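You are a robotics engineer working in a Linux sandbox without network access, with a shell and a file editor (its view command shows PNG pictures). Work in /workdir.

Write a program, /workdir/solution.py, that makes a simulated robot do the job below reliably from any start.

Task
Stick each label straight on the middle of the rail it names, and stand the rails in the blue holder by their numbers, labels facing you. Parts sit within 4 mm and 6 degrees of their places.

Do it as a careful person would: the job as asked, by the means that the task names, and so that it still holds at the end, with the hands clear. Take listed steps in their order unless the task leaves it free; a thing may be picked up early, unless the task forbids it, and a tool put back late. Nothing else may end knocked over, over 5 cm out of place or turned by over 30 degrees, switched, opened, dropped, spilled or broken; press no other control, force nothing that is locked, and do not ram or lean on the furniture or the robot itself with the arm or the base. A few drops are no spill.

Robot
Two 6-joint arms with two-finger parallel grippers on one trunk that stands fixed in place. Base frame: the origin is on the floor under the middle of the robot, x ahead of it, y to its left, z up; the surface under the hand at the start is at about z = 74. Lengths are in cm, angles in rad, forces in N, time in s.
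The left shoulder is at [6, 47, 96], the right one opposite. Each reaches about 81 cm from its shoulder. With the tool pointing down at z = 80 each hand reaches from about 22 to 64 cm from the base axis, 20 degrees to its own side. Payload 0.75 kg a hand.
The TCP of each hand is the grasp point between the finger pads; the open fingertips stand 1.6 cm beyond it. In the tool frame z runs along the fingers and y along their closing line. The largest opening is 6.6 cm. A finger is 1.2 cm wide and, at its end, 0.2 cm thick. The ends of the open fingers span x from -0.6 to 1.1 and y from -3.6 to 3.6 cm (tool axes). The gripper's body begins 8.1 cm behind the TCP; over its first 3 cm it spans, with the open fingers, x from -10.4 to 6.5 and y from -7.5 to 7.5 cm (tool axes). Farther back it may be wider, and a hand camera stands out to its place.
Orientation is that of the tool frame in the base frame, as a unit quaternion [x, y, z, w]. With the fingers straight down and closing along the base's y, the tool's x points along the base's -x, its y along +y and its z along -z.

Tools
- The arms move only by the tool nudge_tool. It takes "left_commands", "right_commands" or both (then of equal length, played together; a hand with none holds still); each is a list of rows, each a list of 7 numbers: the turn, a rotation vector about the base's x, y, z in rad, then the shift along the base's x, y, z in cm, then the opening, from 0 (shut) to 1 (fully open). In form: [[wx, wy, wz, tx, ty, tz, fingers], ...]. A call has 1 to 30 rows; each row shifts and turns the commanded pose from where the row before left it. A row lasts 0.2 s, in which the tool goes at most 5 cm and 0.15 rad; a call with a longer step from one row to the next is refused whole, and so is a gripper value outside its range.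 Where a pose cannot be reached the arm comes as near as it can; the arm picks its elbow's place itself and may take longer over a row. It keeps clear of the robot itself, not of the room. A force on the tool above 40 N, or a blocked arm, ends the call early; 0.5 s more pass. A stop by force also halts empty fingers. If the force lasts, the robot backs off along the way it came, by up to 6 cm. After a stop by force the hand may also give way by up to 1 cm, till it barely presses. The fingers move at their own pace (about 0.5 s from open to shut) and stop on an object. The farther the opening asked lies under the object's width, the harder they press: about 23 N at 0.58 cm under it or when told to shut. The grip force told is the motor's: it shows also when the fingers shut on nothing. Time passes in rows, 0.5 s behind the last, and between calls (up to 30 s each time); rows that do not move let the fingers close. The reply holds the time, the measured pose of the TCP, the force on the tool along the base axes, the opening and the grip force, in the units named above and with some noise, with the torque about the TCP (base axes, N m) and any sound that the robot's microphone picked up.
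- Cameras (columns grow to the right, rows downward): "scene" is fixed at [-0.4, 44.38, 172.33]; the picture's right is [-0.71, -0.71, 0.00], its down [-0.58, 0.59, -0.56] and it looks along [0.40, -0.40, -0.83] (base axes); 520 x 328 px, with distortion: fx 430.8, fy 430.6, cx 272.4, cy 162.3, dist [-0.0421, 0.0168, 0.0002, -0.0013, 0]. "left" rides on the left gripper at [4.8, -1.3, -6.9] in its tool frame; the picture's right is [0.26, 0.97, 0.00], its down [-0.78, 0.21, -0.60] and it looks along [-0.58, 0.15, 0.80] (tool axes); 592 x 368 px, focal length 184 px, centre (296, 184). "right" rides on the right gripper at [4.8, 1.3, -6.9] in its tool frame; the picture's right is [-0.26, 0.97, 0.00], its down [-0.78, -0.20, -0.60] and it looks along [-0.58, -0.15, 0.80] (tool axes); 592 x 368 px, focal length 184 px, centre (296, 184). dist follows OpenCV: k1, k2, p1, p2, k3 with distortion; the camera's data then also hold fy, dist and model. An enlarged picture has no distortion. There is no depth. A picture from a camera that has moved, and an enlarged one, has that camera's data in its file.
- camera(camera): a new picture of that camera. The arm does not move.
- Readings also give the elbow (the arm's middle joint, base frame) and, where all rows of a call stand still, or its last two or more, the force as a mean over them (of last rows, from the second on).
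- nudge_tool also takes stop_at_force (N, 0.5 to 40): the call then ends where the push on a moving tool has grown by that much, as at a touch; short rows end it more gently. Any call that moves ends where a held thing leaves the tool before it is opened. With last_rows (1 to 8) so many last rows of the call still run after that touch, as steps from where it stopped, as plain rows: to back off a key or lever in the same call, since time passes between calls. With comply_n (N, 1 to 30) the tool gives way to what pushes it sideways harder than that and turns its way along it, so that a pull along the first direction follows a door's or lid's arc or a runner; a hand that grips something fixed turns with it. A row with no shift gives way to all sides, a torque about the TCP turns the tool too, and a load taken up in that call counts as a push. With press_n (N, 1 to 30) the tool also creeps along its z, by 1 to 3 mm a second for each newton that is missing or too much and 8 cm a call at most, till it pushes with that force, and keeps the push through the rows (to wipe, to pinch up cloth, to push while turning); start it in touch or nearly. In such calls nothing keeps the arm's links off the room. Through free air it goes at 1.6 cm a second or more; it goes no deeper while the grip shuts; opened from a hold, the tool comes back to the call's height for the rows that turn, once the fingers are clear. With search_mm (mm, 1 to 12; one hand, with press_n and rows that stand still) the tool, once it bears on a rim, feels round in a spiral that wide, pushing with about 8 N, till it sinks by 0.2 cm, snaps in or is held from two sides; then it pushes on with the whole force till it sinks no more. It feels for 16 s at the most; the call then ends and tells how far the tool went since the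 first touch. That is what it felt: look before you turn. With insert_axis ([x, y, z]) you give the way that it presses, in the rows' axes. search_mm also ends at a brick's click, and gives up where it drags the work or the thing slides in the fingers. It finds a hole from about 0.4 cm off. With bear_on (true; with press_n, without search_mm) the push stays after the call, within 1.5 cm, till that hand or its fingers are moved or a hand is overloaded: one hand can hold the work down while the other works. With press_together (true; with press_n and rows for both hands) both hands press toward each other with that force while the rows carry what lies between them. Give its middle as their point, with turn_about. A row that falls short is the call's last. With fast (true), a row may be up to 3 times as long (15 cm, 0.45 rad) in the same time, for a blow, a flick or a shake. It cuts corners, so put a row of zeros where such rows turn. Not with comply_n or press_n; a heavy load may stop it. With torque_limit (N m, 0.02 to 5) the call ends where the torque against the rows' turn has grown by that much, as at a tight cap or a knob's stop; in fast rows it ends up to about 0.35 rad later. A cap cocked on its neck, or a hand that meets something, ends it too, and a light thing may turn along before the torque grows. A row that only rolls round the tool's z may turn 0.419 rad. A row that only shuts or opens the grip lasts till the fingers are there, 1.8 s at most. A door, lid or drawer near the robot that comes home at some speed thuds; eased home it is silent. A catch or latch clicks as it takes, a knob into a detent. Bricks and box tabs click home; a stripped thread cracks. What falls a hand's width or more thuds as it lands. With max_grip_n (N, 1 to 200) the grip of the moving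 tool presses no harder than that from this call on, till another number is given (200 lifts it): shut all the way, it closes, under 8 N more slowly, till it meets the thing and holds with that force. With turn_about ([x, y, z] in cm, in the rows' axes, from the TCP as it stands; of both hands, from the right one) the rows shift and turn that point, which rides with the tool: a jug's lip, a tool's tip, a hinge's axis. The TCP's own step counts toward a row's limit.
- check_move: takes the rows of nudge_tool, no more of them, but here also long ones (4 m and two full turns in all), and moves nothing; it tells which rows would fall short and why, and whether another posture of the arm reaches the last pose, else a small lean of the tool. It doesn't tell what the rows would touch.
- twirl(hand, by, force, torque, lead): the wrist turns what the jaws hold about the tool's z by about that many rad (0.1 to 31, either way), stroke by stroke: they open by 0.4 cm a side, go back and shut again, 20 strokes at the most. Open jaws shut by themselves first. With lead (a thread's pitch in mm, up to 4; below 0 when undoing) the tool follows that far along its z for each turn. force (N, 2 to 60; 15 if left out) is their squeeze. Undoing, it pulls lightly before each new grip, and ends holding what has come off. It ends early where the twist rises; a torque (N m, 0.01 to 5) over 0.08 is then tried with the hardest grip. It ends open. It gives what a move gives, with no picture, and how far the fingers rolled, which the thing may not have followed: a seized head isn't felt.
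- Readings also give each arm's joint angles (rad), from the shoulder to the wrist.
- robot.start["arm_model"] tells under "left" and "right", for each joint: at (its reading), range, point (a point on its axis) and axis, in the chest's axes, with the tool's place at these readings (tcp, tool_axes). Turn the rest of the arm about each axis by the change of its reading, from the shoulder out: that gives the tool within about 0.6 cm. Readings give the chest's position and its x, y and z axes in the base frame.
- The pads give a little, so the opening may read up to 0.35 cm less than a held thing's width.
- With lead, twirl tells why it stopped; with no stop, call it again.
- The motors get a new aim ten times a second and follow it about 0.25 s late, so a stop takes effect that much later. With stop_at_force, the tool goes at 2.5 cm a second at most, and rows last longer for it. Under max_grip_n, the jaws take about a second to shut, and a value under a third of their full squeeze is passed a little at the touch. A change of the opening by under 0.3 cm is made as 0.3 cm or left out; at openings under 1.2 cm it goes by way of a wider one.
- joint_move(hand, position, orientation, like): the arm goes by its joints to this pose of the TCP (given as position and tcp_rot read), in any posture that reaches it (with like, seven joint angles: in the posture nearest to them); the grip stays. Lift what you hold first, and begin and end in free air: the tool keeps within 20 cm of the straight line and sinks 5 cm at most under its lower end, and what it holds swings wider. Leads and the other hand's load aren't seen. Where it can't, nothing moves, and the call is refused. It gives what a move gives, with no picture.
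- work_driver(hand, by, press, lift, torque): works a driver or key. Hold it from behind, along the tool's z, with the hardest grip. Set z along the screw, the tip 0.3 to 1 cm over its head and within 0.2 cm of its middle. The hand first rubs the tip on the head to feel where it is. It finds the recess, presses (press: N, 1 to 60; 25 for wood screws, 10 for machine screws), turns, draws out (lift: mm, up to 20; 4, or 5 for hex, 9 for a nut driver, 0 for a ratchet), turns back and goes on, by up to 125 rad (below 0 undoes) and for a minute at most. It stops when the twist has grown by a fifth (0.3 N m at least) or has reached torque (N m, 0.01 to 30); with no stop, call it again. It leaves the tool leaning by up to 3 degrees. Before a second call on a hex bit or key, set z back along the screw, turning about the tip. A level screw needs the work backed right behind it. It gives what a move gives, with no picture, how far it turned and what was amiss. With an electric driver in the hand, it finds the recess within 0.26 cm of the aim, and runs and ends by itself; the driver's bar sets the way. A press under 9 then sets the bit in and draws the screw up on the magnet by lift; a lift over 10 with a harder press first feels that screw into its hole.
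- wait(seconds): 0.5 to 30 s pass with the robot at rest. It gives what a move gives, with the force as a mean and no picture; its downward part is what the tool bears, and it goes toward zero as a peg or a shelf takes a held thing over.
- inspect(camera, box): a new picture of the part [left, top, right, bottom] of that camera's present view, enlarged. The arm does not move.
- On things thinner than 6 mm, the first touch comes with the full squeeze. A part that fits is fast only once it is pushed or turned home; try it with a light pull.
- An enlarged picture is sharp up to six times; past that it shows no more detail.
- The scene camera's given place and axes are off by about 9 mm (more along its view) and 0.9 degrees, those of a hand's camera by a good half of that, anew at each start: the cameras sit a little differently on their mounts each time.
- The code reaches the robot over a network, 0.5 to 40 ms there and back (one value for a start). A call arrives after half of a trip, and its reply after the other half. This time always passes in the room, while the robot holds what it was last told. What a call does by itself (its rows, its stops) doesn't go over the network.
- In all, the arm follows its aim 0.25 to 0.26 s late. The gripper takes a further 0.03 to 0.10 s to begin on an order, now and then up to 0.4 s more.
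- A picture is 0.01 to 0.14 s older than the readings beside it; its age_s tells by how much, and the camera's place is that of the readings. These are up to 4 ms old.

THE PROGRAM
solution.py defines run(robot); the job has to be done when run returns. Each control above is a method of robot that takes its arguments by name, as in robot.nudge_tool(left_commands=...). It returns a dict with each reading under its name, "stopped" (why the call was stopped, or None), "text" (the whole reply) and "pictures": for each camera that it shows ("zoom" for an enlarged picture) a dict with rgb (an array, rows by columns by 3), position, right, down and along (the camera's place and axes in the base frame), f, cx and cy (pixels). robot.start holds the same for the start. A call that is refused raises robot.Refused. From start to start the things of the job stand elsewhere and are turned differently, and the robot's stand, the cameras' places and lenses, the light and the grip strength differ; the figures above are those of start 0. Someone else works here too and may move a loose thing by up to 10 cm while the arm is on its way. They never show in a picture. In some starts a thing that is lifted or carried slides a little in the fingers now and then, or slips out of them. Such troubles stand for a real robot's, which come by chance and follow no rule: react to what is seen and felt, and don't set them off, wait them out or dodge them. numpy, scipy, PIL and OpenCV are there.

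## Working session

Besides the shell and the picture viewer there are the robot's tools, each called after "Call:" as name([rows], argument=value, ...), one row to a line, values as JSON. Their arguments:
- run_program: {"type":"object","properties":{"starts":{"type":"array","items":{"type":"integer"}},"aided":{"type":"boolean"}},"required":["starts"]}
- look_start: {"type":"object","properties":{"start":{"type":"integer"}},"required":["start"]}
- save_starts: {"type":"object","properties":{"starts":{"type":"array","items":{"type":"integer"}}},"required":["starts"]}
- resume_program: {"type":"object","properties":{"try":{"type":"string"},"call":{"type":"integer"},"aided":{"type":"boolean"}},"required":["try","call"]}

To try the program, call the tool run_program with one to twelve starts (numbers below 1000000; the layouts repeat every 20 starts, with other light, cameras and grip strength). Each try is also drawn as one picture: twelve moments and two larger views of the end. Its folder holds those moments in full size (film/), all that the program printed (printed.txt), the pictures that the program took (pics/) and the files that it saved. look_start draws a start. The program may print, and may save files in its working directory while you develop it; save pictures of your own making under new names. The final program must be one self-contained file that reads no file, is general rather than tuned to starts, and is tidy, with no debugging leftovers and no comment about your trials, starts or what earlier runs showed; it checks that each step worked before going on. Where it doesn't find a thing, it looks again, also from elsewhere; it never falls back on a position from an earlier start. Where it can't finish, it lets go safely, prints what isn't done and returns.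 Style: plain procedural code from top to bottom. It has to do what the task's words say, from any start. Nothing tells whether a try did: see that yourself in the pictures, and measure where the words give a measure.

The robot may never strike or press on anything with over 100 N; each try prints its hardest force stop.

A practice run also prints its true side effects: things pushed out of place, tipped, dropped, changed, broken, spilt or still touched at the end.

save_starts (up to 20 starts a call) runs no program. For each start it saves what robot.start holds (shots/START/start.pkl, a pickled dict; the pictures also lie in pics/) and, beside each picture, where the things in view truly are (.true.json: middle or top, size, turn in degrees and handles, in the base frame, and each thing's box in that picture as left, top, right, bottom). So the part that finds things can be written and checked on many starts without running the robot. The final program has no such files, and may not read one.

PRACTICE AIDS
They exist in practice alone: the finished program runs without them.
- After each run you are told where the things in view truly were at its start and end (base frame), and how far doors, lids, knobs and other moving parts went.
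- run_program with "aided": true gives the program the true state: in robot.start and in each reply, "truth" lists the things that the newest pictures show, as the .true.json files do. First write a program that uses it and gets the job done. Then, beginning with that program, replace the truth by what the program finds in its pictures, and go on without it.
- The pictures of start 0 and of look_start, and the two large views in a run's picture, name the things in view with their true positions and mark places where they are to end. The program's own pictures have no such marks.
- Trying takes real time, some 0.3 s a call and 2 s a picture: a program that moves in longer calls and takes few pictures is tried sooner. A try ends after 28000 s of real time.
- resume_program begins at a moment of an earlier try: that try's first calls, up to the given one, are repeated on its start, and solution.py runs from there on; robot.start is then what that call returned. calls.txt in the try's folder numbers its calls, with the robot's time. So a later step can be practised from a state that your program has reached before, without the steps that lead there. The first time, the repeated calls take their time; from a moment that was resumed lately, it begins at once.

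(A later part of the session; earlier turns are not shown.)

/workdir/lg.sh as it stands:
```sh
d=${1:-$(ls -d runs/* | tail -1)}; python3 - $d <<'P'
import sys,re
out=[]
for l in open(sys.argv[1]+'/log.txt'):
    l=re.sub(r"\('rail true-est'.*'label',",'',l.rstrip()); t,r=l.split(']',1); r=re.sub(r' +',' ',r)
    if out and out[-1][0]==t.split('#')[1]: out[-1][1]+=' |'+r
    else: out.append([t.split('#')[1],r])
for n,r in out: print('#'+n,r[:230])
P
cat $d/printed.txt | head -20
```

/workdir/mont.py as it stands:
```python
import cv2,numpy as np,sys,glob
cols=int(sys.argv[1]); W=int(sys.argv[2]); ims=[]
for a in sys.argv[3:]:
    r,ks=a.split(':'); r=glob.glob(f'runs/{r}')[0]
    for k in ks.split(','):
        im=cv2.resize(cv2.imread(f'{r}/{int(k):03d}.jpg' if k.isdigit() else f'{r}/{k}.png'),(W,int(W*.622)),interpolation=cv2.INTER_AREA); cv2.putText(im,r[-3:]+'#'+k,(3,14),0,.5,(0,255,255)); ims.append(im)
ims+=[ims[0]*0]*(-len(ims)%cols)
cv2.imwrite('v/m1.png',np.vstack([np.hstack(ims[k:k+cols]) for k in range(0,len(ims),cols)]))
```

```bash
cd /workdir && cat src/g_rails.py src/e_survey.py src/dev.py
```

```text
# ---------------------------------------------------------------- handling the rails

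def check_place(hand, name, planned):
    """Measure a thing that the hand is about to work on; it has to be where the plan has it."""
    here = tool_pose(hand)
    seen = sight(look(hand), name)
    if not seen:
        slide(hand, shift(z=3) @ here, within=None)
        search(name, [hand] + [other for other in HANDS if other != hand])
    off = difference(planned, place(name))
    say("check", name, off[[0, 1, 5]].round(2), seen)  # DEV
    if S["where"][name] != "table" or norm(off[:2]) > 1.5 or norm(off[3:]) > 0.12:
        raise Trouble(f"the {name} is not where it was")
    if not seen:
        take_turn(hand)
        travel(hand, here, 0.15)


def grips(hand, name):
    """Whether the rail is between the fingers; if not, it has to be looked for."""
    if abs(gap(hand) - RAIL_WIDTH) < 0.35:
        return True
    if S["where"][name] == hand:
        set_place(name, pose(name))
        S["fallen"].add(name)
    S["lost"].add(name)
    return False


def check_grip(hand, name):
    if not grips(hand, name):
        raise Trouble(f"the {name} rail is not in the fingers")


def mask_held(view, name):
    cover(view, view["hidden"], apply(inv(mount(view["hand"])) @ in_hand(), corners(shape(name)[0][1])), 2)
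    return view


def sight_held(hand, name, box=None):
    """Measure how the rail lies in the hand; returns the picture, or None if it doesn't show that."""
    for part in (box, None):
        check_grip(hand, name)
        view = look(hand, part)
        for scale, share in ((1, 0.86), (4, 0.75), (1, 0.6)):
            add_unknown("slip", value("slip") * (0, 1, 1, 1, 0, 0),
                        (0.05, 0.25 * scale, 0.15 * scale, 0.04 * scale, 0.01, 0.01))
            if measure(view, in_sight(view, name, pose(name), model_of(name)),
                       lambda x: inv(mount(hand, x)) @ in_hand(x), ["slip", hand + " camera"], view["hidden"],
                       least=(40, share)):
                say("slip", value("slip").round(2))  # DEV
                return view
        say("held rail not measured")  # DEV
        set_grip(hand, 0)
    check_grip(hand, name)
    return None


def check_held(hand, name, box=None):
    view = sight_held(hand, name, box)
    if view is None:
        raise Trouble(f"can't see how the {name} rail lies in the hand")
    return view


def haul(hand, name, poses):
    """Take the held rail through poses."""
    if not slide(hand, *[T @ inv(in_hand()) for T in poses], step=2.0, within=None):
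        raise Trouble(f"the {hand} arm was stopped with the {name} rail")


def take(hand, name, G):
    """Grip a lying rail across its width."""
    planned = place(name)
    take_turn(hand)
    set_grip(hand, FULL_GAP)
    travel(hand, UP @ planned @ G)
    check_place(hand, name, planned)
    slide(hand, shift(z=2.4) @ place(name) @ G, within=0.15)
    check_place(hand, name, place(name))
    if not creep(hand, place(name) @ G):
        raise Trouble(f"the fingers met something at the {name} rail")
    set_grip(hand, 0)
    show("shut", hand)  # DEV
    check_grip(hand, name)
    S["where"][name], S["grasp"], S["way"] = hand, G, [place(name)]
    add_unknown("slip", np.zeros(6), np.zeros(6))


def put_down(hand, name, T):
    """Lay the held rail at T, from over it, and let go."""
    sight_held(hand, name)
    slide(hand, shift(z=1.2) @ T @ inv(in_hand()), within=0.25)
    slide(hand, shift(z=0.05) @ T @ inv(in_hand()), step=1.0, within=None)
    check_grip(hand, name)
    set_place(name, pose(name))
    set_grip(hand, FULL_GAP)
    S["fallen"].discard(name)
    slide(hand, UP @ tool_pose(hand), within=None)
    check_place(hand, name, place(name))


def put_back(hand, name):
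    """Take a held rail back the way it came and let go of it."""
    check_grip(hand, name)
    nearest = 1 + np.argmin([norm(difference(pose(name), T) * (1, 1, 1, 15, 15, 15)) for T in S["way"][1:]])
    travel(hand, S["way"][nearest] @ inv(in_hand()))
    haul(hand, name, S["way"][nearest:0:-1])
    put_down(hand, name, S["way"][0])


def carry(name, hand, G, lift, goal):
    planned = place(name)
    take(hand, name, G)
    S["way"] += [place(name) @ inv(planned) @ T for T in lift]
    haul(hand, name, S["way"][1:])
    check_held(hand, name)
    travel(hand, UP @ goal @ G)
    put_down(hand, name, goal)


def shove(name, hand, G, way):
    """Push a rail along the table, out of a tight spot."""
    planned = place(name)
    take_turn(hand)
    set_grip(hand, 4)
    travel(hand, UP @ planned @ G)
    check_place(hand, name, planned)
    set_grip(hand, 0)
    T = place(name)
    if creep(hand, T @ G):
        creep(hand, T @ way @ shift(*0.8 * unit(way[:3, 3])) @ G, 0.7)
        set_place(name, T @ way, (0.7, 0.7, 0.1))
    slide(hand, UP @ tool_pose(hand), within=None)
    set_grip(hand, 4)
    check_place(hand, name, T @ way)


def sight_over_holder(hand, name):
    """Measure the held rail and the holder; False if the holder doesn't show."""
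    view = check_held(hand, name, FINGER_BOX)
    seen = refine(mask_held(view, name), "holder") or refine(mask_held(look(hand), name), "holder")
    say("end", apply(inv(over_pocket(name, 0) @ shift(y=-RAIL_LENGTH[name] / 2)) @ pose(name), (0, -RAIL_LENGTH[name] / 2, 0)).round(2), S["reading"][hand + "_ft_force"])  # DEV
    return seen


def insert(hand, name):
    """Line the rail up over its pocket and lower it; where it catches on the rim, lift it and try
    again a little aside."""
    for x, z in ((0, 0), (0, 0), (0, 1), (0, -1), (1, 0), (-1, 0), (1, 1), (-1, -1), (1, -1), (-1, 1)):
        aside, seen = shift(0.45 * x, 0, 0.4 * z), False
        for height in (1.2, 0.7):
            slide(hand, over_pocket(name, height) @ aside @ inv(in_hand()), step=1.0, within=0.12 * height)
            seen |= sight_over_holder(hand, name)
        if not seen:
            S["lost"].add("holder")
            raise Trouble(f"the holder is not under the {name} rail")
        for height in (0.45, 0.2, -0.05):
            slide(hand, over_pocket(name, height) @ aside @ inv(in_hand()), within=None)
        for depth in (0.9, 2.4, HOLDER_HEIGHT - POCKET_FLOOR):
            slide(hand, over_pocket(name, -depth) @ aside @ inv(in_hand()), step=1.0, within=None)
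            sight_over_holder(hand, name)
            if over_pocket(name, 0)[2, 3] - pose(name)[2, 3] < 0.7 * depth - 0.15:
                break
        else:
            return
    raise Trouble(f"the {name} rail won't go into its pocket")


def stand(name, hand, G, twist, drag):
    """Take a rail by its top end, raise it and lower it into its pocket."""
    take(hand, name, G)
    poses = raising(name, place(name), twist, drag)
    S["way"] = poses + way_to_holder(name, poses[-1])
    haul(hand, name, S["way"][1:CLEAR_OF_TABLE + 1])
    check_held(hand, name, FINGER_BOX)
    haul(hand, name, S["way"][CLEAR_OF_TABLE + 1:-1])
    slide(hand, S["way"][-2] @ inv(in_hand()), step=1.0, within=0.5)
    haul(hand, name, S["way"][-1:])
    sight_over_holder(hand, name)
    insert(hand, name)
    set_grip(hand, 6.3)
    S["where"][name] = "holder"
    slide(hand, tool_pose(hand) @ shift(z=-4), within=None)
    if not is_standing(look(hand), name):
        S["lost"].add(name)
        raise Trouble(f"the {name} rail doesn't stand in its pocket")


# ---------------------------------------------------------------- looking round

# TCP (y toward the arm's own side), heading toward the middle, pitch and roll in degrees
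LOOKOUTS = [((32, 15, 106), 20, 92, 0), ((36, 10, 104), 0, 92, -90), ((38, 33, 104), 0, 88, -90),
            ((40, 25, 104), 15, 75, 0), ((32, 47, 106), 0, 92, 0)]
MORE_LOOKOUTS = [((40, 55, 104), 0, 80, -90), ((34, 8, 100), 60, 85, 0), ((34, 25, 100), 0, 108, 0),
                 ((42, 40, 105), 10, 68, 0), ((42, 10, 104), 25, 72, 0), ((34, 30, 100), 30, 95, 90)]
FINGER_BOX = (148, 92, 444, 276)
THINGS = ("holder", "dispenser", *RAIL_LENGTH)
PRINT = np.array([(x, y, 0) for y in np.arange(1.0, 2.9, 0.1) for x in np.arange(-1.85, 1.9, 0.1)])
NUMERALS = {1: [[(0.15, 0.72), (0.52, 0.92), (0.52, 0.08)], [(0.12, 0.08), (0.92, 0.08)]],
            2: [[(0.14, 0.72), (0.27, 0.9), (0.7, 0.9), (0.84, 0.7), (0.66, 0.48), (0.14, 0.08), (0.9, 0.08)]],
            3: [[(0.14, 0.75), (0.3, 0.92), (0.7, 0.92), (0.83, 0.72), (0.6, 0.53), (0.38, 0.53), (0.7, 0.5),
                 (0.86, 0.28), (0.7, 0.08), (0.28, 0.08), (0.1, 0.25)]],
            4: [[(0.7, 0.02), (0.7, 0.93), (0.1, 0.29), (0.98, 0.29)]]}


def lookout(hand, where, heading, pitch, roll):
    side = 1 if hand == "left" else -1
    return shift(where[0], side * where[1], where[2]) @ pointing(-side * rad(heading), rad(pitch), -side * rad(roll))


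def park(hand):
    travel(hand, lookout(hand, *LOOKOUTS[-1]), 1.5)


def take_turn(hand):
    """The arms work one at a time: the other one waits over its own side."""
    if S["working"] not in (hand, None):
        park(S["working"])
    S["working"] = hand


def survey():
    """Find everything, and learn on the way how the arms and cameras really sit."""
    for hand in HANDS:
        park(hand)
    views = []
    for hand in ("right", "left"):
        take_turn(hand)
        close_ups = []
        for k, stand in enumerate(LOOKOUTS):
            travel(hand, lookout(hand, *stand), 1.5)
            set_grip(hand, (FULL_GAP, 3.5)[k % 2])
            close_ups.append(look(hand, FINGER_BOX))
            set_grip(hand, FULL_GAP)
            views.append(look(hand))
        measure_fingers(hand, close_ups)
    for view in views:
        view["hidden"] = finger_mask(view)
        view["shows"] = [name for name in THINGS if discover(view, name)]
    for hand, stand in product(("right", "left"), MORE_LOOKOUTS):
        if len(S["where"]) < len(THINGS):
            take_turn(hand)
            travel(hand, lookout(hand, *stand), 1.5)
            views.append(look(hand))
            views[-1]["shows"] = [name for name in THINGS if discover(views[-1], name)]
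    missing = [name for name in THINGS if name not in S["where"]]
    if "holder" in missing or "dispenser" in missing:
        raise Trouble("can't find the " + " or the ".join(missing))
    for view, name in product(views, list(S["where"])):       # by now, parts of things can be told apart too
        if name not in view["shows"]:
            refine(view, name)
    map_table(views)


def viewpoints(hand, point, distance):
    """Free poses from which the camera looks down at a point, the best first."""
    radial, obstacles = yaw_of(point - SHOULDER[hand]), room()
    load = LABEL_BALLS if S["label in hand"] and hand == "right" else None
    for pitch in (95, 80, 65):
        for heading, roll in ((0, 0), (0, 90), (0, -90), (45, 0), (-45, 0), (45, 90), (-45, -90)):
            T = shift(*point) @ pointing(radial + rad(heading), rad(pitch), rad(roll)) @ shift(z=-distance)
            if passable(hand, [T], obstacles, FULL_GAP, 3, load):
                yield T


def search(name, hands):
    """Look for a thing that isn't where it was: from over its last place, then from all the lookouts."""
    last = place(name)[:3, 3] if name in S["index"] else np.array([35.0, 0, 75])
    stands = [(hand, T) for hand in hands for T in list(viewpoints(hand, last, 24))[:2]]
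    stands += [(hand, lookout(hand, *stand)) for hand in hands for stand in LOOKOUTS + MORE_LOOKOUTS]
    for hand, T in stands:
        take_turn(hand)
        travel(hand, T, 1.5)
        view = look(hand)
        if discover(view, name):
            for other in [other for other, where in S["where"].items() if where == "table" and other != name]:
                find(view, other)
            return
        if name in S["on rail"] and is_standing(view, name):
            S["where"][name] = "holder"
            return
    raise DeadEnd(f"can't find the {name}")


def sight(view, name):
    """Measure a thing afresh, which may have shifted a little; True if the picture fixes its place well."""
    hand, i = view["hand"], S["index"][name]
    S["P"][i, i] += np.diag(np.square((0.5, 0.5, 0.04, *np.multiply((0.2, 0.02, 0.02), leans(name)))))
    if not find(view, name):
        return False
    _, H = sensitivity(lambda x: inv(camera_pose(view, x)) @ place(name, x), [hand, hand + " camera", name], S["x"])
    return np.diag(H @ S["P"] @ H.T)[:2].max() < 0.15 ** 2


def best_match(cost):
    """The one-to-one pairing of rows with columns that costs least."""
    return min(permutations(range(len(cost))), key=lambda p: sum(row[k] for row, k in zip(cost, p)))


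def label_patch(view, T, area):
    """The tones in a part of the label that lies at T."""
    x, y = np.meshgrid(np.linspace(*area[:2], 24), np.linspace(*area[2:], 32))
    return tones(sample(view["light"], pixels(view, apply(inv(camera_pose(view)) @ T, np.dstack([x, y, 0 * x])))))


def shades(view, points):
    """The lightness at points given in the camera's axes, and which of them are in sight."""
    uv = pixels(view, points)
    return sample(np.log(view["light"].mean(2)), uv), sample(view["hidden"], uv, 1) == 0


def copy_print(view, T):
    """The print on the upper part of the label that lies at T."""
    spread = np.diag(np.square((0.2, 0.2, 0.02, 0.005, 0.005, 0.01)))
    seen = fit_edges(view, LABEL_MODEL, inv(camera_pose(view)) @ T, spread, (3, 2, 2), view["hidden"])["pose"]
    return shades(view, apply(seen, [PRINT]))[0][0]


def match_print(view, name, T, tilts=(0,)):
    """Find the upper end of a label that lies near T, and may rise behind that end.  Returns its
    x, y, turn and tilt from there, or None if it isn't seen."""
    end, across, back = inv(camera_pose(view)) @ T @ shift(y=3), PRINT[:, 0], PRINT[:, 1] - 3
    guesses = np.array(list(product(np.arange(-1, 1.1, 0.2), np.arange(-1.6, 1.7, 0.2), (-0.08, 0, 0.08), tilts)))
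    steps = np.array(list(product((0, -1, 1), repeat=4))) * (0.1, 0.1, 0.04, 0.08 * (len(tilts) > 1))
    for k in range(14):
        x, y, yaw, tilt = guesses.T[..., None]
        c, s, along = np.cos(yaw), np.sin(yaw), back * np.cos(tilt)
        got, seen = shades(view, apply(end, np.dstack([x + c * across - s * along, y + s * across + c * along,
                                                       -back * np.sin(tilt)])))
        share = seen.mean(1, keepdims=True) + 1e-6
        a, b = ((v - (v * seen).mean(1, keepdims=True) / share) * seen for v in (got, S["print"][name]))
        likeness = (a * b).sum(1) / np.maximum(norm(a, axis=1), 0.25 * norm(b, axis=1) + 1e-6) / (norm(b, axis=1) + 1e-6)
        likeness *= np.minimum(share[:, 0] / 0.35, 1)
        best = guesses[likeness.argmax()]
        guesses = np.maximum(best + steps * 0.8 ** k, (-9, -9, -9, 0))
    say("match", name, best[:2].round(2), np.degrees(best[2:]).round(1), likeness.max().round(2))  # DEV
    return best if likeness.max() > 0.75 else None


def read_labels(views):
    """Which rail each label names, by its swatch, and which number it bears."""
    numerals = []
    for strokes in NUMERALS.values():
        canvas = np.zeros((32, 24), np.uint8)
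        cv2.polylines(canvas, [np.int32(np.multiply(s, (24, 32))) for s in strokes], False, 255, 4)
        numerals.append(cv2.GaussianBlur(np.float32(canvas), (0, 0), 1.5).ravel())
    colour_cost, number_cost, prints = np.zeros((4, 4)), np.zeros((4, 4)), []
    for k in range(4):
        T = place("dispenser") @ label_slot(k)
        clear = [view for view in views if (kinds_at(view, apply(
            inv(camera_pose(view)) @ T, [rectangle(-2, 2, 1, 3)])) != KINDS.index("unseen")).all()]
        if not clear:
            return False
        prints.append(np.mean([copy_print(view, T) for view in clear], axis=0))
        for view in clear:
            paper = np.median(label_patch(view, T, (-1.9, -1.7, -2.5, 2.5)), axis=(0, 1))
            swatch = np.median(label_patch(view, T, (0.3, 1.4, 1.4, 2.4)), axis=(0, 1)) - paper
            colour_cost[k] += [norm((swatch + COLOURS["white"][0] - COLOURS[name][0]) * (1, 2, 2))
                               for name in RAIL_LENGTH]
            ink = -label_patch(view, T, (-1.62, -0.3, 1.1, 2.78))[..., 0].ravel()
            number_cost[k] -= np.corrcoef(ink, numerals)[0, 1:]
    names = [list(RAIL_LENGTH)[k] for k in best_match(colour_cost)]
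    S["on liner"], S["print"] = {name: label_slot(k) for k, name in enumerate(names)}, dict(zip(names, prints))
    S["number"] = {name: k + 1 for name, k in zip(names, best_match(number_cost))}
    say(colour_cost.round(1).tolist(), number_cost.round(1).tolist(), S["number"])  # DEV
    return True


def study_labels():
    """Look closely at the labels from several sides, which also trues up the right arm."""
    take_turn("right")
    views = []
    for heading, pitch, roll, distance in ((0, 95, 0, 14), (35, 70, 0, 14), (-35, 75, 90, 14), (10, 75, 90, 9),
                                           (-35, 75, 0, 14), (0, 85, 0, 20), (0, 85, -90, 18), (0, 70, 0, 20)):
        T = place("dispenser") @ pointing(rad(90 + heading), rad(pitch), rad(roll)) @ shift(-2, 0, -distance)
        if passable("right", [T], room(), FULL_GAP, 2):
            travel("right", T, 1.0)
            before, view = place("dispenser"), look("right")
            if not (discover(view, "dispenser") or refine(view, "dispenser")):
                search("dispenser", ["right"])
            views = views + [view] if norm(difference(before, place("dispenser"))[:2]) < 1.5 else []
            if len(views) >= 3 and read_labels(views):
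                return
    if not read_labels(views):
        raise Trouble("can't read the labels")


# ---- development helpers
import pickle
np.set_printoptions(precision=3,suppress=True,linewidth=170)
VIEWS={}; NOTES=[]; DEV=dict(n=0,tag='',save=True)
def log_view(v):
    DEV['n']+=1; v['name']=n=f"{DEV['n']:03d}{DEV['tag']}"; v['x']=S['x'].copy(); v['index']=dict(S['index']); VIEWS[n]=v
    if DEV['n']>30:
        for k in list(VIEWS)[:-3]: VIEWS[k].pop('light',0); VIEWS[k].pop('kinds',0)
def note(v,model,fit,names,ok):
    what=[n for n in names if n not in HANDS and 'camera' not in n and n!='table'] or ['fingers']
    NOTES.append(f"{v.get('name')} {'+'.join(what)} {'ok' if ok else 'NO'} {fit['count']} {fit['share']:.2f}")
    v.setdefault('marks',[]).append((pixels(v,apply(fit['pose'],model[:,:3])),fit['good'],fit['seen'],ok))
def drawn(v):
    im=v['rgb'][...,::-1].copy()
    for uv,good,seen,ok in v.get('marks',[]):
        for j,u in enumerate(uv):
            col=((0,255,0) if ok else (0,255,255)) if good[j] else (0,0,255) if seen[j] else (255,0,0)
            if np.abs(u).max()<3000: cv2.circle(im,tuple(int(x) for x in u*16),10,col,-1,cv2.LINE_AA,4)
    return im
def proj(pic,P):
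    d=np.atleast_2d(P)-pic['position']; z=d@pic['along']
    return np.stack([pic['f']*(d@pic['right'])/z+pic['cx'],pic['f']*(d@pic['down'])/z+pic['cy']],-1)
def zoom_scene(n,P,half=28):
    u,v=proj(DEV.get('scene') or S['robot'].start['pictures']['scene'],P)[0]; r=S['robot'].inspect(camera='scene',box=[int(b) for b in [max(0,u-half*1.58),max(0,v-half),min(520,u+half*1.58),min(328,v+half)]])
    cv2.imwrite(n+'.png',r['pictures']['zoom']['rgb'][...,::-1]); return r
def truth(name,r=None):
    for t in (r or S['robot'].wait(seconds=.5)).get('truth',[]):
        if t['name']==name: return t
def dump():
    pickle.dump({k:v for k,v in S.items() if k not in('robot','views')},open('state.pkl','wb'))
    pickle.dump({n:{k:a for k,a in v.items() if k not in('light','kinds','marks')} for n,v in VIEWS.items()},open('views.pkl','wb'))
    for n,v in VIEWS.items(): cv2.imwrite(n+'.jpg',drawn(v),[cv2.IMWRITE_JPEG_QUALITY,92])
    open('notes.txt','w').write('\n'.join(NOTES)+'\n')
def say(*a): print(f"[{S['reading']['time']:.0f}s #{DEV['n']}]",*a,file=open('log.txt','a'))
def show(n,h='right'):
    r=S['reading']; say(n,tool_pose(h)[:3,3].round(2),r[h+'_ft_force'],'gap',r[h+'_finger_gap'],r[h+'_grip_force'],r['stopped'] or '',{k:v for k,v in r.items() if 'sound' in k or 'short' in k or 'heard' in k} or '')
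def tell(name):
    t=truth(name); say('  truth',name,t and (t['centre'],t['yaw'],t['tilt'],t['foot_top_z']))
def both(n,h='right'):
    if not DEV.get('zoom'): return
    r=S['robot'].inspect(camera=h,box=[196,90,376,202]); k=DEV['z']=DEV.get('z',0)+1
    cv2.imwrite(f'z{k:02d}.png',r['pictures']['zoom']['rgb'][...,::-1]); zoom_scene(f'z{k:02d}s',apply(tool_pose(h),TIP),20); say('zoom',k,n)
def label_truth(name):
    r=S['robot'].wait(seconds=.5); t=truth(name+' rail label',r); b=truth(name+' rail',r)
    if t and b:
        B=shift(*b['centre'])@about_z(rad(b['yaw'])); say('   TRUE label on rail',apply(inv(B),t['centre']).round(2),t['yaw']-b['yaw'],t['tilt'],t['foot_top_z'],'rail',b['centre'],b['yaw'])
def restore(robot,path):
    S.clear(); S.update(pickle.load(open(f'/workdir/runs/{path}/state.pkl','rb'))); S['robot']=robot; S['reading']=robot.wait(seconds=.5)
    DEV['scene']=robot.camera(camera='scene')['pictures']['scene']
def rail_error(name):
    r=S['robot'].wait(seconds=.5); b=truth(name+' rail',r); t=truth(name+' rail label',r)
    if not (b and t): return ''
    B=inv(place(name)); return 'rail true-est',apply(B,b['centre'])[:2].round(2).tolist(),b['centre'][:2],'label',(apply(B,t['centre'])-apply(B,b['centre'])).round(2).tolist()
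def mishap(name):
    say('  reading',S['reading']['stopped'],[S['reading'][h+'_finger_gap'] for h in HANDS])
    DEV['m']=DEV.get('m',0)+1; r=S['robot'].inspect(camera='scene',box=[100,60,480,300]); cv2.imwrite(f"m{DEV['m']}.png",r['pictures']['zoom']['rgb'][...,::-1]); say('  truth',truth(name+' rail',r) and [truth(name+' rail',r)[k] for k in('centre','yaw','tilt')])
def depth_truth(name):
    t=truth(name+' rail label')
    if t: say('depth',(3-(apply(inv(tool_pose('right')),t['centre'])-TIP)[2]).round(2),(apply(inv(tool_pose('right')),t['centre'])-TIP)[:2].round(2))
def restore_at(robot,path,k,table,labelled):
    restore(robot,path); v=pickle.load(open(f'/workdir/runs/{path}/views.pkl','rb'))[f'{k:03d}']; S['x'][:len(v['x'])]=v['x']
    for n in table: S['where'][n]='table'
    S['on rail']={n:ON_FACE for n in labelled}; S['lost']=set(); S['working']='right'
    for h in HANDS: S['grip'][h]=gap(h)/FULL_GAP; S['lead'][h]=np.zeros(6)
def end_truth(name,T):
    t=[a for a in S['reading'].get('truth',[]) if a['name']==name+' rail label']; tip=apply(inv(T)@tool_pose('right'),TIP-(0,gap('right')/2,0))
    say('rise',tip[1:].round(2))
    if t: t=t[0]; say('lifted',t['tilt'],(t['foot_top_z'][1]-81.55-tip[2]).round(2),apply(inv(T),t['centre'])[1].round(1))
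def trace():
    if 'trace' not in DEV: return
    tr=DEV['trace']; name,T=tr[:2]; t=[a for a in S['reading'].get('truth',[]) if a['name']==name+' rail label']
    tip=apply(inv(T)@tool_pose('right'),TIP-(0,gap('right')/2,0))
    if len(tr)==2: tr.append(t and apply(inv(T),t[0]['centre'])[1])
    tr.append(f"{100*(tip[1]+3):.0f},{100*tip[2]:.0f}"+(f"|{10*(apply(inv(T),t[0]['centre'])[1]-tr[2]):.0f},{10*(t[0]['foot_top_z'][1]-81.6):.0f},{t[0]['tilt']:.0f}" if t else ''))
def stop_note(hand):
    import traceback
    say('STOP',S['reading']['stopped'][11:85].replace('the force on the tool passed its limit at ',''),tool_pose(hand)[:3,3].round(1),gap(hand),'<'.join(f.name for f in traceback.extract_stack()[-3:-9:-1]))
```

```bash
cd /workdir && cat sm4.py; for r in 099 100; do cat runs/${r}_start192/printed.txt; echo; done; cat src/d_room.py
```

```text
import sys,re,glob
full='-f' in sys.argv
for pat in sys.argv[1:]:
  for d in sorted(glob.glob(f'runs/{pat}*')):
    try: L=open(d+'/log.txt').read().split('\n')
    except: continue
    stage=None; out=[d[5:8]+'_'+d[14:], 'ND%d'%open(d+'/printed.txt').read().count('Not done')]; pins=[]
    for l in L:
        if not l.startswith('['): continue
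        t,r=l.split(']',1); r=r.strip(); k=t.split('#')[1]; v=[float(x) for x in re.findall(r'-?\d+\.?\d*',r)]
        if r.startswith('pick'): out+=['\n  #'+k,r[5:8]+r[-2:]]; stage='pick'; n=0
        if r.startswith('carry'): out.append('c'+r.split()[2][0].upper())
        if r.startswith('raise'): out.append('*'+r.split()[2][0]+'%g'%v[-1])
        if r.startswith('trace') and '|' in r and int(r.split(',')[-1])>15: out.append('loose')
        if r.startswith('depth'): out.append(f'd{v[0]:.1f}')
        if r.startswith('match'):
            m=v; n+=1
            if stage=='go': pins.append(f'{100*m[1]:.0f}'+('?' if m[4]<.75 else ''))
        if r.startswith('steer'): pins.append('steer')
        if r.startswith('peel'): out+=(pins if stage=='go' else [])+['peel']; stage='lay'; n=1
        if r.startswith('aim'): stage='go'; out.append(f'a{v[1]:.1f}'); pins=[f'|{100*m[1]:.0f}']; pin=True
        if r.startswith('dab') and stage=='go' and pin: pins.append('F'); pin=False
        if r.startswith('LABEL'): out+=(pins if full or max(map(abs,v))>.27 or 'steer' in pins else [])+['=>%g,%g,%g'%tuple(v)]; stage=None
        if r.startswith('SETBACK'):
            s='<'+r[8:].replace('the ','')[:40]+'>'
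            if s!=out[-1]: out+=['#'+k,s]
        if r.startswith('held rail not'): out.append('unmeasured')
    print(*out)
-187,116|7,0 r3 h17 t4 f4; g 0.45 0.0
-207,108|9,0 r2 h16 t5 f3; g 0.03 31.7
-188,116|4,0 r1 h17 t2 f1; -104,153|-7,0 r3 h21 t3 f-3; g 0.03 31.7
-106,149|-9,1 r-0 h20 t0 f6; -104,133|-10,2 r-0 h20 t0 f7; -105,94|-10,2 r-0 h20 t0 f10; -668,53|-207,1 r-0 h1 t0 f6; 
-187,116|7,0 r3 h17 t4 f4; -88,154|3,1 r2 h23 t7 f-4; -101,97|-10,2 r-2 h20 t0 f8; -106,42|-8,1 r-1 h20 t0 f12; -107,12|-9,1 r-2 h20 t0 f13; -107,3|-9,1 r-2 h20 t0 f15; -110,11|-9,1 r-1 h20 t0 f5; -327,27|-4,0 r5 h1 t0 f10; -585,43|2,0 r7 h1 t0 f7; 


# ---------------------------------------------------------------- keeping clear

# balls (x, y, z, radius) that fill a shut finger, the hand and a label held by its end
FINGER_BALLS = np.array([(0.05, 0.1, 1.4, 0.2), (0.7, 0.1, 1.4, 0.2), (-0.2, 0.3, 0.5, 0.3), (0.8, 0.35, 0.5, 0.35),
                         (-0.4, 0.5, -0.6, 0.45), (0.8, 0.6, -0.6, 0.55), (-0.7, 0.8, -2, 0.7), (0.9, 1, -2, 0.9),
                         (-1, 1.3, -4, 1.2), (1.5, 1.4, -4, 1.4), (-1.3, 1.6, -6.3, 1.6), (1.3, 1.6, -6.3, 1.6)])
HAND_BALLS = np.array([(x, y, -9.4, 1.7) for x in (-1, 1.2) for y in (-6.2, -3.7, -1.2, 1.2, 3.7, 6.2)]
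                      + [(5.4, -1.3, -7.7, 1.6), (5.4, 1.3, -7.7, 1.6), (-8.6, 0, -11.9, 2.9), (-4.8, 0, -13, 2.4),
                         (0, 0, -12.5, 3.2), (0, 0, -16, 3.6), (0, 0, -20, 3.8)])
LABEL_BALLS = np.array([(x, 0, z, 0.6) for x in (-1.2, 0.4, 2) for z in (2.6, 4.4, 6.2)])
CLUTTER_TOP = 101.0
WRIST_BEND = 0.25       # the wrist is kept this far from straight, where the robot can't steer it
EASY_RANGE = np.array([[-2.97, -1.73, 0.6, -2.97, WRIST_BEND, -2.97], [2.97, 1.15, 2.86, 2.97, 2.14, 2.97]])


def map_table(views):
    """From several pictures: how far each cell is from the table's rim, and from unknown things on it."""
    plans = np.array([from_above(view, 0, ()) for view in views])
    green = cv2.morphologyEx(np.uint8((plans == KINDS.index("table")).any(0)), cv2.MORPH_OPEN, np.ones((5, 5)))
    _, parts, sizes, _ = cv2.connectedComponentsWithStats(green)
    top = np.zeros_like(green)
    cv2.fillConvexPoly(top, cv2.convexHull(cv2.findNonZero(np.uint8(parts == 1 + sizes[1:, 4].argmax()))), 1)
    clutter = top * (1 - green) * (plans != KINDS.index("unseen")).any(0)
    clutter = cv2.morphologyEx(clutter, cv2.MORPH_OPEN, np.ones((9, 9)))
    S["to rim"], S["to clutter"] = (cv2.distanceTransform(m, cv2.DIST_L2, 5) * CELL for m in (top, 1 - clutter))


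def on_map(name, points):
    cells = np.clip(np.rint((points[:, :2] - GRID[0, 0]) / CELL).astype(int), 0, np.array(GRID.shape[1::-1]) - 1)
    return S[name][cells[:, 1], cells[:, 0]]


def rail_balls(name, T):
    end = RAIL_LENGTH[name] / 2 - 0.7
    middles = apply(T, [(x, y, 0) for x in (-2.05, 0, 2.05) for y in np.linspace(-end, end, int(end) + 2)])
    return np.c_[middles, np.full(len(middles), 0.9)]


def room(but=()):
    """The boxes to keep clear of, stacked for room_around."""
    frames, halves = zip(*boxes(but))
    return inv(np.array(frames)), np.array(halves)


def room_around(balls, obstacles):
    """How near the balls come to each of the boxes, and to the unknown things."""
    frames, halves = obstacles
    points = balls[:, :3]
    out = np.abs(points @ frames[:, :3, :3].transpose(0, 2, 1) + frames[:, None, :3, 3]) - halves[:, None]
    to_boxes = norm(np.maximum(out, 0), axis=2) + np.minimum(out.max(2), 0)
    to_clutter = np.maximum(on_map("to clutter", points), points[:, 2] - CLUTTER_TOP)
    return (np.vstack([to_boxes, to_clutter]) - balls[:, 3]).min(1)


def clearance(hand, q, obstacles, opening, load=None):
    """How near the arm, and the balls that it carries, come to each obstacle, to the arm itself and to the
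    table, which the fingers' ends may touch."""
    q = q + joint_errors(hand, q)
    T, shoulder = forward(hand, q), SHOULDER[hand]
    finger = FINGER_BALLS + (0, opening / 2, 0, 0)
    tool = np.vstack([finger, finger * (1, -1, 1, 1), HAND_BALLS] + ([] if load is None else [load]))
    tool[:, :3] = apply(T, tool[:, :3])
    elbow = apply(shift(*shoulder) @ about_z(q[0]) @ about_y(q[1] + ELBOW_BEND), (0, 0, UPPER_ARM))
    forearm = np.c_[np.linspace(elbow, apply(T, (0, 0, -HAND)), 6), np.full(6, 3.6)]
    trunk = np.vstack([np.c_[np.linspace(shoulder, elbow, 7)[:6], [4.5, 4, 3.5, 3, 3, 3]], (*shoulder[:2], 87, 7)])
    to_self = norm(tool[:, None, :3] - trunk[:, :3], axis=2) - tool[:, 3:] - trunk[:, 3]
    body = tool[2 * len(finger):2 * len(finger) + len(HAND_BALLS)]
    lowest = min((body[:, 2] - body[:, 3]).min(), (tool[:, 2] - tool[:, 3]).min() + 1)
    return np.r_[room_around(np.vstack([tool, forearm]), obstacles), to_self.min(), lowest - value("table")[0]]


def reach(hand, T):
    """Joint readings for a pose at which the arm works well; None if there are none."""
    q = joints_for(hand, T)
    return q if q is not None and (q > EASY_RANGE[0]).all() and (q < EASY_RANGE[1]).all() else None


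def passable(hand, poses, obstacles, opening, least, load=None, step=2.5):
    """Whether the arm can go straight through the poses with more than the least clearance."""
    if any(reach(hand, T) is None for T in poses):
        return False
    path = line(hand, [poses[0], *poses], step)
    return bool(path) and all(q[4] > WRIST_BEND and clearance(hand, q, obstacles, opening, load).min() > least
                              for q in path)


def held_by(hand):
    return [name for name, where in S["where"].items() if where == hand]


def route(hand, goal, margin):
    """A joint path to a pose that keeps clear of everything, rising over things where needed."""
    held = held_by(hand)
    load = rail_balls(held[0], in_hand()) if held else LABEL_BALLS if S["label in hand"] and hand == "right" else None
    obstacles, opening = room(held), max(gap(hand), S["grip"][hand] * FULL_GAP)
    start, end = joints(hand), joints_for(hand, goal)
    if end is None:
        return None
    ends = [(forward(hand, q), clearance(hand, q, obstacles, opening, load)) for q in (start, end)]

    low = np.minimum(EASY_RANGE[0], np.minimum(start, end) - 0.05)
    high = np.maximum(EASY_RANGE[1], np.maximum(start, end) + 0.05)

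    def clear(path):
        for q in path:
            T = forward(hand, q)
            needed = np.minimum(*[near - 0.3 + 0.1 * norm(T[:3, 3] - E[:3, 3]) for E, near in ends]).clip(max=margin)
            if (q < low).any() or (q > high).any() or (clearance(hand, q, obstacles, opening, load) < needed).any():
                return False
        return True

    def by_joints(*stops):
        return [q for a, b in zip(stops, stops[1:])
                for q in np.linspace(a, b, int(np.abs((b - a) * (50, 50, 40, 20, 25, 12)).max() / 2.5) + 2)[1:]]

    here = tool_pose(hand)
    rises = sorted(((a, b) for a in (0, 4, 8, 14, 20) for b in (0, 4, 8, 14, 20)), key=sum)
    for a, b in rises if held else ():
        path = line(hand, [here, shift(z=a) @ here, shift(z=b) @ goal, goal], 2.5)
        if path and clear(path):
            return path
    for a, b in rises:
        up, down = line(hand, [here, shift(z=a) @ here]), line(hand, [shift(z=b) @ goal] * 2 + [goal])
        if up and down and clear(path := up + by_joints(up[-1], down[0]) + down):
            return path
    chance = np.random.default_rng(0)
    for _ in range(300):
        stops = [q + chance.normal((0, -0.3, -0.1, 0, 0.2, 0), (0.2, 0.2, 0.2, 0.3, 0.3, 0.3)) for q in (start, end)]
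        stops = np.clip(stops, *EASY_RANGE)
        if clear(stops) and clear(path := by_joints(start, *stops, end)):
            return path
    return None


def travel(hand, goal, within=0.4, margin=2.0):
    path = route(hand, goal, margin)
    if path is None:
        raise Trouble(f"the {hand} arm finds no free way")
    if not follow(hand, path, 2.6 if held_by(hand) else 4.5):
        raise Trouble(f"the {hand} arm was stopped on its way")
    settle(hand, path[-1], within)
```

```bash
cd /workdir && cat src/c_things.py
```

```text
# ---------------------------------------------------------------- the things

RAIL_LENGTH = {"grey": 15.0, "oak": 18.0, "white": 21.0, "walnut": 24.0}
RAIL_WIDTH, RAIL_THICKNESS = 5.5, 1.8
LABEL_PITCH, OVERHANG, DISPENSER_HEIGHT = 6.0, 2.4, 7.55
POCKET_PITCH, HOLDER_HEIGHT, POCKET_FLOOR = 7.17, 4.8, 0.8
SWATCH = (-0.07, 1.75, 1.07, 2.78)
LABEL_MODEL = np.vstack([outline(rectangle(-2, 2, -3, 3), 1), outline(rectangle(*SWATCH), -1)])
ON_FACE = shift(z=RAIL_THICKNESS / 2)
PLATFORM = (shift(-15, 0, 80.5), np.array([33.0, 60.0, 3.0]))       # the robot's own


def place(name, x=None):
    """Frame of a thing on the table: x to its right, y along it or away from its front."""
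    px, py, yaw, rise, pitch, roll = value(name, x)
    height = DISPENSER_HEIGHT if name == "dispenser" else 0 if name == "holder" else RAIL_THICKNESS / 2
    return shift(px, py, value("table", x)[0] + height + rise) @ about_z(yaw) @ about_x(pitch) @ about_y(roll)


def set_place(name, T, spread=(0.3, 0.3, 0.02), leaning=False):
    """Things lie flat, but for a rail that has fallen on something."""
    lean = np.array([T[2, 3] - value("table")[0] - RAIL_THICKNESS / 2, *np.arcsin(0.999 * T[2, 1::-1]) * (1, -1)])
    add_unknown(name, [T[0, 3], T[1, 3], yaw_of(T[:2, 0]), *lean * leaning],
                [*spread, *np.multiply((0.4, 0.05, 0.05), leaning)])
    S["where"][name] = "table"


def leans(name):
    return S["where"].get(name) == "table" and value(name)[3:].any()


def label_slot(k):
    return shift((k - 1.5) * LABEL_PITCH)


def pocket(number, x=None):
    return place("holder", x) @ shift((number - 2.5) * POCKET_PITCH, 0, POCKET_FLOOR)


def standing(name, x=None):
    """Frame of a rail that stands in its pocket with the label to the front."""
    return pocket(S["number"][name], x) @ shift(z=RAIL_LENGTH[name] / 2) @ about_x(np.pi / 2)


def in_hand(x=None):
    """The held rail's frame in the tool's; it may have slid and turned between the pads."""
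    pads = shift(*apply(S["grasp"], TIP - (0, 0, 0.7)))
    return inv(S["grasp"]) @ pads @ small_move(value("slip", x)) @ inv(pads)


def pose(name):
    where = S["where"][name]
    return place(name) if where == "table" else standing(name) if where == "holder" else tool_pose(where) @ in_hand()


def shape(name):
    """The boxes that make up a thing: middle and half sizes."""
    if name == "holder":
        return [(shift(z=2.4), np.array([14.75, 2.0, 2.4])), (shift(z=0.4), np.array([17.2, 3.3, 0.4]))]
    if name == "dispenser":
        return [(shift(0, 4.15, -3.8), np.array([12.5, 4.75, 3.75]))]
    return [(np.eye(4), np.array([RAIL_WIDTH, RAIL_LENGTH[name], RAIL_THICKNESS]) / 2)]


def boxes(but=()):
    return [PLATFORM] + [(pose(name) @ B, half) for name in S["where"] if name not in but for B, half in shape(name)]


def corners(half):
    return np.array([(a, b, c) for a in (1, -1) for b in (1, -1) for c in (1, -1)]) * half


def blocked(eye, points, obstacles, grow):
    """Which points are hidden from the eye by one of the boxes."""
    hit = np.zeros(points.shape[:-1], bool)
    for B, half in obstacles:
        start = apply(inv(B), eye)
        way = apply(inv(B), points) - start + 1e-9
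        near, far = (-np.sign(way) * (half + grow) - start) / way, (np.sign(way) * (half + grow) - start) / way
        hit |= np.maximum(near.max(-1), 0) < np.minimum(far.min(-1), 1)
    return hit


def model_of(name):
    """All the edges of a thing."""
    if name == "dispenser":
        parts = [outline(rectangle(-11.95, 11.95, -0.6, 8.38), 1, 0.4, (1, 2, 3))]
        parts += [moved(LABEL_MODEL, T) for T in S["on liner"].values()]
    elif name == "holder":
        parts = [outline(rectangle(-14.73, 14.73, -2, 2, HOLDER_HEIGHT), 0, 0.5, (1, 2, 3)),
                 outline(rectangle(-17.2, 17.2, -3.3, 3.3, POCKET_FLOOR), 0, 0.8)]
        for k in range(4):
            middle = shift((k - 1.5) * POCKET_PITCH)
            parts += [moved(outline(rectangle(-3.11, 3.11, -1.21, 1.21, HOLDER_HEIGHT), -1, 0.35), middle),
                      moved(outline(rectangle(-1.53, 1.53, 1.12, 3.97, 2.0), 1), middle @ about_x(np.pi / 2))]
    else:
        ends = corners(shape(name)[0][1])
        parts = [edge(a, b, np.zeros(3), 0, int(norm(a - b) * (2.5 if a[1] != b[1] else 4)))[1:-1]
                 for a in ends for b in ends if (a != b).sum() == 1 and (a >= b).all()]
    return np.vstack(parts)


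def with_label(name):
    """A thing's edges and those of its label, which tell its ends apart; on white only the swatch shows."""
    if name not in S["on rail"]:
        return model_of(name)
    label = outline(rectangle(*SWATCH), -1, 0.12) if name == "white" else LABEL_MODEL
    return np.vstack([model_of(name), moved(label, S["on rail"][name])])


def in_sight(view, name, T, model):
    """The part of a thing's model that nothing hides when the thing is at T."""
    eye, points = camera_pose(view)[:3, 3], apply(T, model[:, :3])
    own = [(T @ B, half) for B, half in shape(name)]
    return model[~blocked(eye, points, own, -0.04) & ~blocked(eye, points, boxes([name]), 0.15)]


# ---------------------------------------------------------------- finding things by colour

# lightness, warmth and greenness (logarithms of colour ratios) less those of the table, and their spreads
COLOURS = {"table": ((-0.05, 0, 0), (0.4, 0.1, 0.03)), "walnut": ((-0.45, 0.25, -0.14), (0.25, 0.09, 0.04)),
           "white": ((0.62, 0, -0.095), (0.18, 0.12, 0.035)), "oak": ((0.06, 0.59, -0.055), (0.3, 0.12, 0.04)),
           "grey": ((-0.1, -0.045, -0.1), (0.22, 0.08, 0.03)), "holder": ((-0.3, -0.95, -0.17), (0.5, 0.22, 0.07))}
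KINDS = list(COLOURS) + ["other", "unseen"]
CELL = 0.5
GRID = np.stack(np.meshgrid(np.arange(0, 90, CELL), np.arange(-90, 70, CELL)), -1)


def tones(light):
    r, g, b = np.moveaxis(np.log(light - 8), -1, 0)
    return np.stack([(r + g + b) / 3, r - b, g - (r + b) / 2], -1)


def kinds(view):
    """For each pixel, the index in KINDS of what it looks like."""
    if "kinds" not in view:
        c = tones(cv2.GaussianBlur(view["light"], (0, 0), 1))
        green = (c[..., 2] > 0.055) & (np.abs(c[..., 1] - 0.1) < 0.3) & (view["hidden"] == 0)
        if green.mean() > 0.04:
            S["table tones"][view["hand"]] = np.median(c[green], axis=0)
        c = c - S["table tones"][view["hand"]]
        unlike = [norm((c - mean) / spread, axis=2) for mean, spread in COLOURS.values()]
        view["kinds"] = np.argmin(unlike + [np.full(green.shape, 2.7)], axis=0).astype(np.uint8)
        view["kinds"][view["hidden"] > 0] = KINDS.index("unseen")
    return view["kinds"]


def kinds_at(view, points):
    """The kinds that are seen at points given in the camera's axes."""
    uv = pixels(view, points).astype(np.float32)
    uv[points[..., 2] < 1] = -9
    return cv2.remap(kinds(view), uv[..., 0], uv[..., 1], cv2.INTER_NEAREST, borderValue=KINDS.index("unseen"))


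def from_above(view, height, but):
    """The picture's kinds laid on a level plane over the table."""
    points = np.dstack([GRID, np.full(GRID.shape[:2], value("table")[0] + height)])
    C = camera_pose(view)
    plan = kinds_at(view, apply(inv(C), points))
    slanting = norm(points - C[:3, 3], axis=2) > 2.2 * (C[2, 3] - points[0, 0, 2])
    plan[slanting | blocked(C[:3, 3], points, boxes(but), 0)] = KINDS.index("unseen")
    return plan


def spot(view, name):
    """Where in the picture a patch of the thing's colour and size lies; None if nowhere."""
    if name == "holder":
        kind, height, inner, outer = "holder", 3.0, (14.5, 1.8), (19.0, 5.0)
    elif name == "dispenser":
        kind, height, inner, outer = "white", DISPENSER_HEIGHT, (11.6, 4.2), (12.6, 5.1)
    else:
        half = shape(name)[0][1][:2]
        kind, height, inner, outer = name, RAIL_THICKNESS, half - 0.3, half + 0.7
    plan = from_above(view, height, [name])
    alike = (plan == KINDS.index(kind)).astype(np.float32)
    inside = 2 * alike - (plan != KINDS.index("unseen"))
    around = np.float32([{"table": 1, "oak": 0, "walnut": 0, "unseen": 0, kind: -2}.get(k, -1) for k in KINDS])[plan]
    if alike.sum() * CELL ** 2 < 1.5 * inner[0] * inner[1]:
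        return None
    steps = np.arange(-44, 45) * CELL
    square, best = np.stack(np.meshgrid(steps, steps), -1), (1.0, None)
    for yaw in rad(np.arange(-180, 0, 4)):
        local = square @ about_z(yaw)[:2, :2]
        off = np.abs(local)
        body, ring = (off < inner).all(2), (off < np.add(outer, 1.5)).all(2) & (off > outer).any(2)
        if name == "dispenser":
            ring &= local[..., 1] > -inner[1]       # the labels stand out there
        elif name in S["on rail"]:
            body &= (off > (2.3, 3.3)).any(2)
        filled, framed = cv2.filter2D(inside, -1, body / body.sum()), cv2.filter2D(around, -1, ring / ring.sum())
        score = (filled + framed) * (filled > 0.55) * (framed > 0.25)
        if score.max() > best[0]:
            best = score.max(), shift(*GRID.reshape(-1, 2)[score.argmax()], value("table")[0] + height / 2) @ about_z(yaw)
    if best[1] is None:
        return None
    return best[1] @ (shift(y=-3.7) if name == "dispenser" else np.eye(4))


def looks_like(view, name, T):
    """Whether the ends of a thing at T, in the camera's axes, would lie on pixels of its colour."""
    if name == "holder":
        kind, points = name, [(x, y, HOLDER_HEIGHT) for x in (11, 12, 13, 14) for y in (-1.6, 1.6)]
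    elif name == "dispenser":
        kind, points = "white", [(x, y, 0) for x in (8, 9, 10, 11) for y in (4, 5, 6, 7.5)]
    else:
        kind, points = name, [(x, RAIL_LENGTH[name] / 2 - y, 0.9) for x in (-2, 0, 2) for y in (0.6, 1.4, 2.2, 3.5)]
    points = apply(T, np.r_[points, np.multiply(points, (1, -1, 1) if name in RAIL_LENGTH else (-1, 1, 1))])
    C = camera_pose(view)
    seen = kinds_at(view, points[None])[0][~blocked(C[:3, 3], apply(C, points), boxes([name]), 0.3)]
    return (seen == KINDS.index(kind)).sum() >= 0.75 * (seen != KINDS.index("unseen")).sum()


def refine(view, name, fits=None):
    """Measure a thing near its known place; given a list, only put the fit in there."""
    def accept(fit):
        alike = looks_like(view, name, fit["pose"]) or (
            fits is None and fit["share"] > 0.85 and np.diag(fit["noise"])[:2].max() < 0.2 ** 2)
        if alike and fits is not None:
            fits.append(fit)
        return alike and fits is None

    hand, way = view["hand"], camera_pose(view)[:3, 3] - place(name)[:3, 3]
    model = in_sight(view, name, place(name), model_of(name) if fits is None else with_label(name))
    return norm(way) < np.clip(way[2] / 0.45, 25, 58) and measure(
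        view, model, lambda x: inv(camera_pose(view, x)) @ place(name, x),
        [hand, hand + " camera", name, "table"], view["hidden"], least=(60, 0.62), accept=accept)


def look_alikes(view, name, T):
    """The poses at which a thing looks much as it does lying at T."""
    if name not in RAIL_LENGTH:
        return [T @ shift(k * (POCKET_PITCH if name == "holder" else LABEL_PITCH)) for k in (0, -1, 1)]
    ray = camera_pose(view)[:3, 3] - T[:3, 3]
    return [shift(*ray / ray[2] * RAIL_LENGTH[name] / 2 * abs(np.sin(tilt))) @ T @ about_z(yaw) @ about_x(tilt)
            for yaw in ((0, np.pi) if name in S["on rail"] else (0,))
            for tilt in rad((0, 5, -5, 12, -12, 19, -19, 27, -27) if name in S["fallen"] else (0,))]


def discover(view, name):
    """Look for a thing anywhere in the picture; if it isn't where it was, forget its old place."""
    guess, hand, fits = spot(view, name), view["hand"], []
    if guess is None:
        return False
    known = S["where"].get(name) == "table" and name not in S["lost"]
    if known and name in RAIL_LENGTH and guess[:2, 0] @ place(name)[:2, 0] < 0:
        guess = guess @ about_z(np.pi)
    before = S["x"].copy(), S["P"].copy(), dict(S["index"]), dict(S["where"])
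    for T in look_alikes(view, name, guess) + ([place(name)] if known else []):
        set_place(name, T, (0.7, 0.7, 0.04), leaning=T[2, 2] < 0.999)
        refine(view, name, fits)
    S["x"], S["P"], S["index"], S["where"] = before
    merit, fit = max(((f["count"] * f["share"], f) for f in fits), key=lambda pair: pair[0], default=(0, None))
    if fit is None or fit["share"] < 0.7:
        return False
    finding = (lambda x: inv(camera_pose(view, x)) @ place(name, x), [hand, hand + " camera", name, "table"],
               fit["pose"], fit["noise"])
    if known and learn(*finding):
        S["merit"][name] = max(merit, S["merit"][name])
        return True
    if known and merit < S["merit"][name] and (name == "holder" or fit["share"] < 0.8):     # the holder is fixed
        return False
    T, S["merit"][name] = camera_pose(view) @ fit["pose"], merit
    set_place(name, T, (5, 5, 0.3), leaning=name in S["fallen"] and T[2, 3] > guess[2, 3] + 0.35)
    learn(*finding)
    return True


def is_standing(view, name):
    """Whether a rail is seen in its pocket, where it may lean a little."""
    foot = shift(y=-RAIL_LENGTH[name] / 2)
    model = moved(in_sight(view, name, standing(name), model_of(name)), inv(foot))
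    eye = apply(inv(standing(name)), camera_pose(view)[:3, 3])
    if len(model) < 60 or norm(eye) > 35 or eye[2] < 0.2 * norm(eye):
        return False
    expected = inv(camera_pose(view)) @ standing(name) @ foot
    fit = search_edges(view, model, expected, np.diag(np.square((0.25, 0.2, 0.25, 0.03, 0.02, 0.015))), view["hidden"])
    off = difference(expected, fit["pose"])
    good = fit["count"] > 60 and fit["share"] > 0.82 and norm(off[:3]) < 1.2 and norm(off[3:]) < 0.17
    note(view, model, fit, ["standing"], good); say("standing", off.round(2), fit["count"], round(fit["share"], 2))  # DEV
    return good


def find(view, name):
    return (S["where"].get(name) == "table" and refine(view, name)) or discover(view, name)


def begin(robot):
    S.clear()
    S.update({"robot": robot, "reading": robot.start, "x": np.zeros(0), "P": np.zeros((0, 0)),
              "on liner": {k: label_slot(k) for k in range(4)}, "label in hand": None, "working": None, "pushed": 0,
              "to clutter": np.where(GRID[..., 0] < 50, 50 - GRID[..., 0], 0)})
    S.update({key: set() for key in ("lost", "fallen", "true")})
    S.update({key: {} for key in ("index", "grip", "lead", "mount", "where", "merit", "on rail", "missed", "table tones")})
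    add_unknown("table", [74.0], [0.15])
    for hand in HANDS:
        S["grip"][hand], S["lead"][hand] = 1.0, np.zeros(6)
        S["mount"][hand] = inv(forward(hand, joints(hand))) @ camera_frame(robot.start["pictures"][hand])
        S["table tones"][hand] = np.array([4.7, 0.1, 0.1])
        add_unknown(hand, np.zeros(8), [0.008, 0.012, 0.012, 0.03, 0.025, 0.05, 0.004, 0.006])
        add_unknown(hand + " camera", np.zeros(6), [0.3, 0.3, 0.7, 0.008, 0.008, 0.008])
```

```bash
cd /workdir && grep -n "LABEL" runs/096_start181/log.txt; cat lg2.sh; grep -n -B16 "LABEL.*-0.83" runs/096_start181/log.txt | cut -c1-200
```

```text
69:[261s #49] LABEL grey [ 0.04  0.01 -0.01]
166:[556s #91] LABEL oak [ 0.02 -0.08 -0.  ]
253:[804s #130] LABEL white [ 0.2  -0.83  0.02]
353:[1046s #176] LABEL walnut [ 0.03 -0.09 -0.  ]
bash lg.sh runs/$1 | awk -F'[# ]' -v a=$2 -v b=$3 '/^#/ && ($2>=a && $2<=b)' | sed 's/| dab [-0-9. ]*//g; s/match //' | cut -c1-${4:-150}
237-[778s #129] match white [ 0.13 -0.12] [-0.5  0. ] 0.96
238-[778s #129] tip [-0.16 -5.45  4.29] ('rail true-est', [-0.22, 0.17], [27.8, -19.6], 'label', [0.21, -0.19, 0.9])
239-[786s #129] dab [ 28.5  -19.72  77.56] [-1.2, -3.1, 13.0] gap 1.29 1.0  
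240-[786s #129] at [ 0.13  0.1  -0.08]
241-[787s #129] up [-0.08 -0.1   1.22]
242-[791s #129] dab [ 28.35 -19.81  77.59] [-1.3, -1.3, 9.6] gap 2.81 1.0  
243-[791s #129] at [-0.03 -0.01 -0.04]
244-[792s #129] up [-0.13 -0.03  1.41]
245-[797s #129] dab [ 29.68 -19.5   77.61] [0.8, 1.0, 12.2] gap 4.78 1.3  
246-[797s #129] at [ 1.31  0.39 -0.03]
247-[798s #129] up [1.35 0.46 1.3 ]
248-[802s #129] dab [ 27.17 -19.78  77.57] [-2.8, -3.1, 10.9] gap 4.74 0.0  
249-[802s #129] at [-1.21 -0.04 -0.06]
250-[803s #129] up [-1.34 -0.21  1.38]
251-[804s #130] match white [ 0.14 -0.83] [1.2 0. ] 0.94
252-[804s #130] tip [-0.11 -4.08  3.84] ('rail true-est', [-0.18, -0.52], [27.8, -19.6], 'label', [0.21, -0.19, 0.9])
253:[804s #130] LABEL white [ 0.2  -0.83  0.02]
```

```bash
cd /workdir && python3 mont.py 2 700 096*181:129,130 && grep -E "^(128|129|130) " runs/096_start181/notes.txt
```

```text
128 white ok 120 0.98
129 white ok 123 0.98
130 white ok 129 0.82
```

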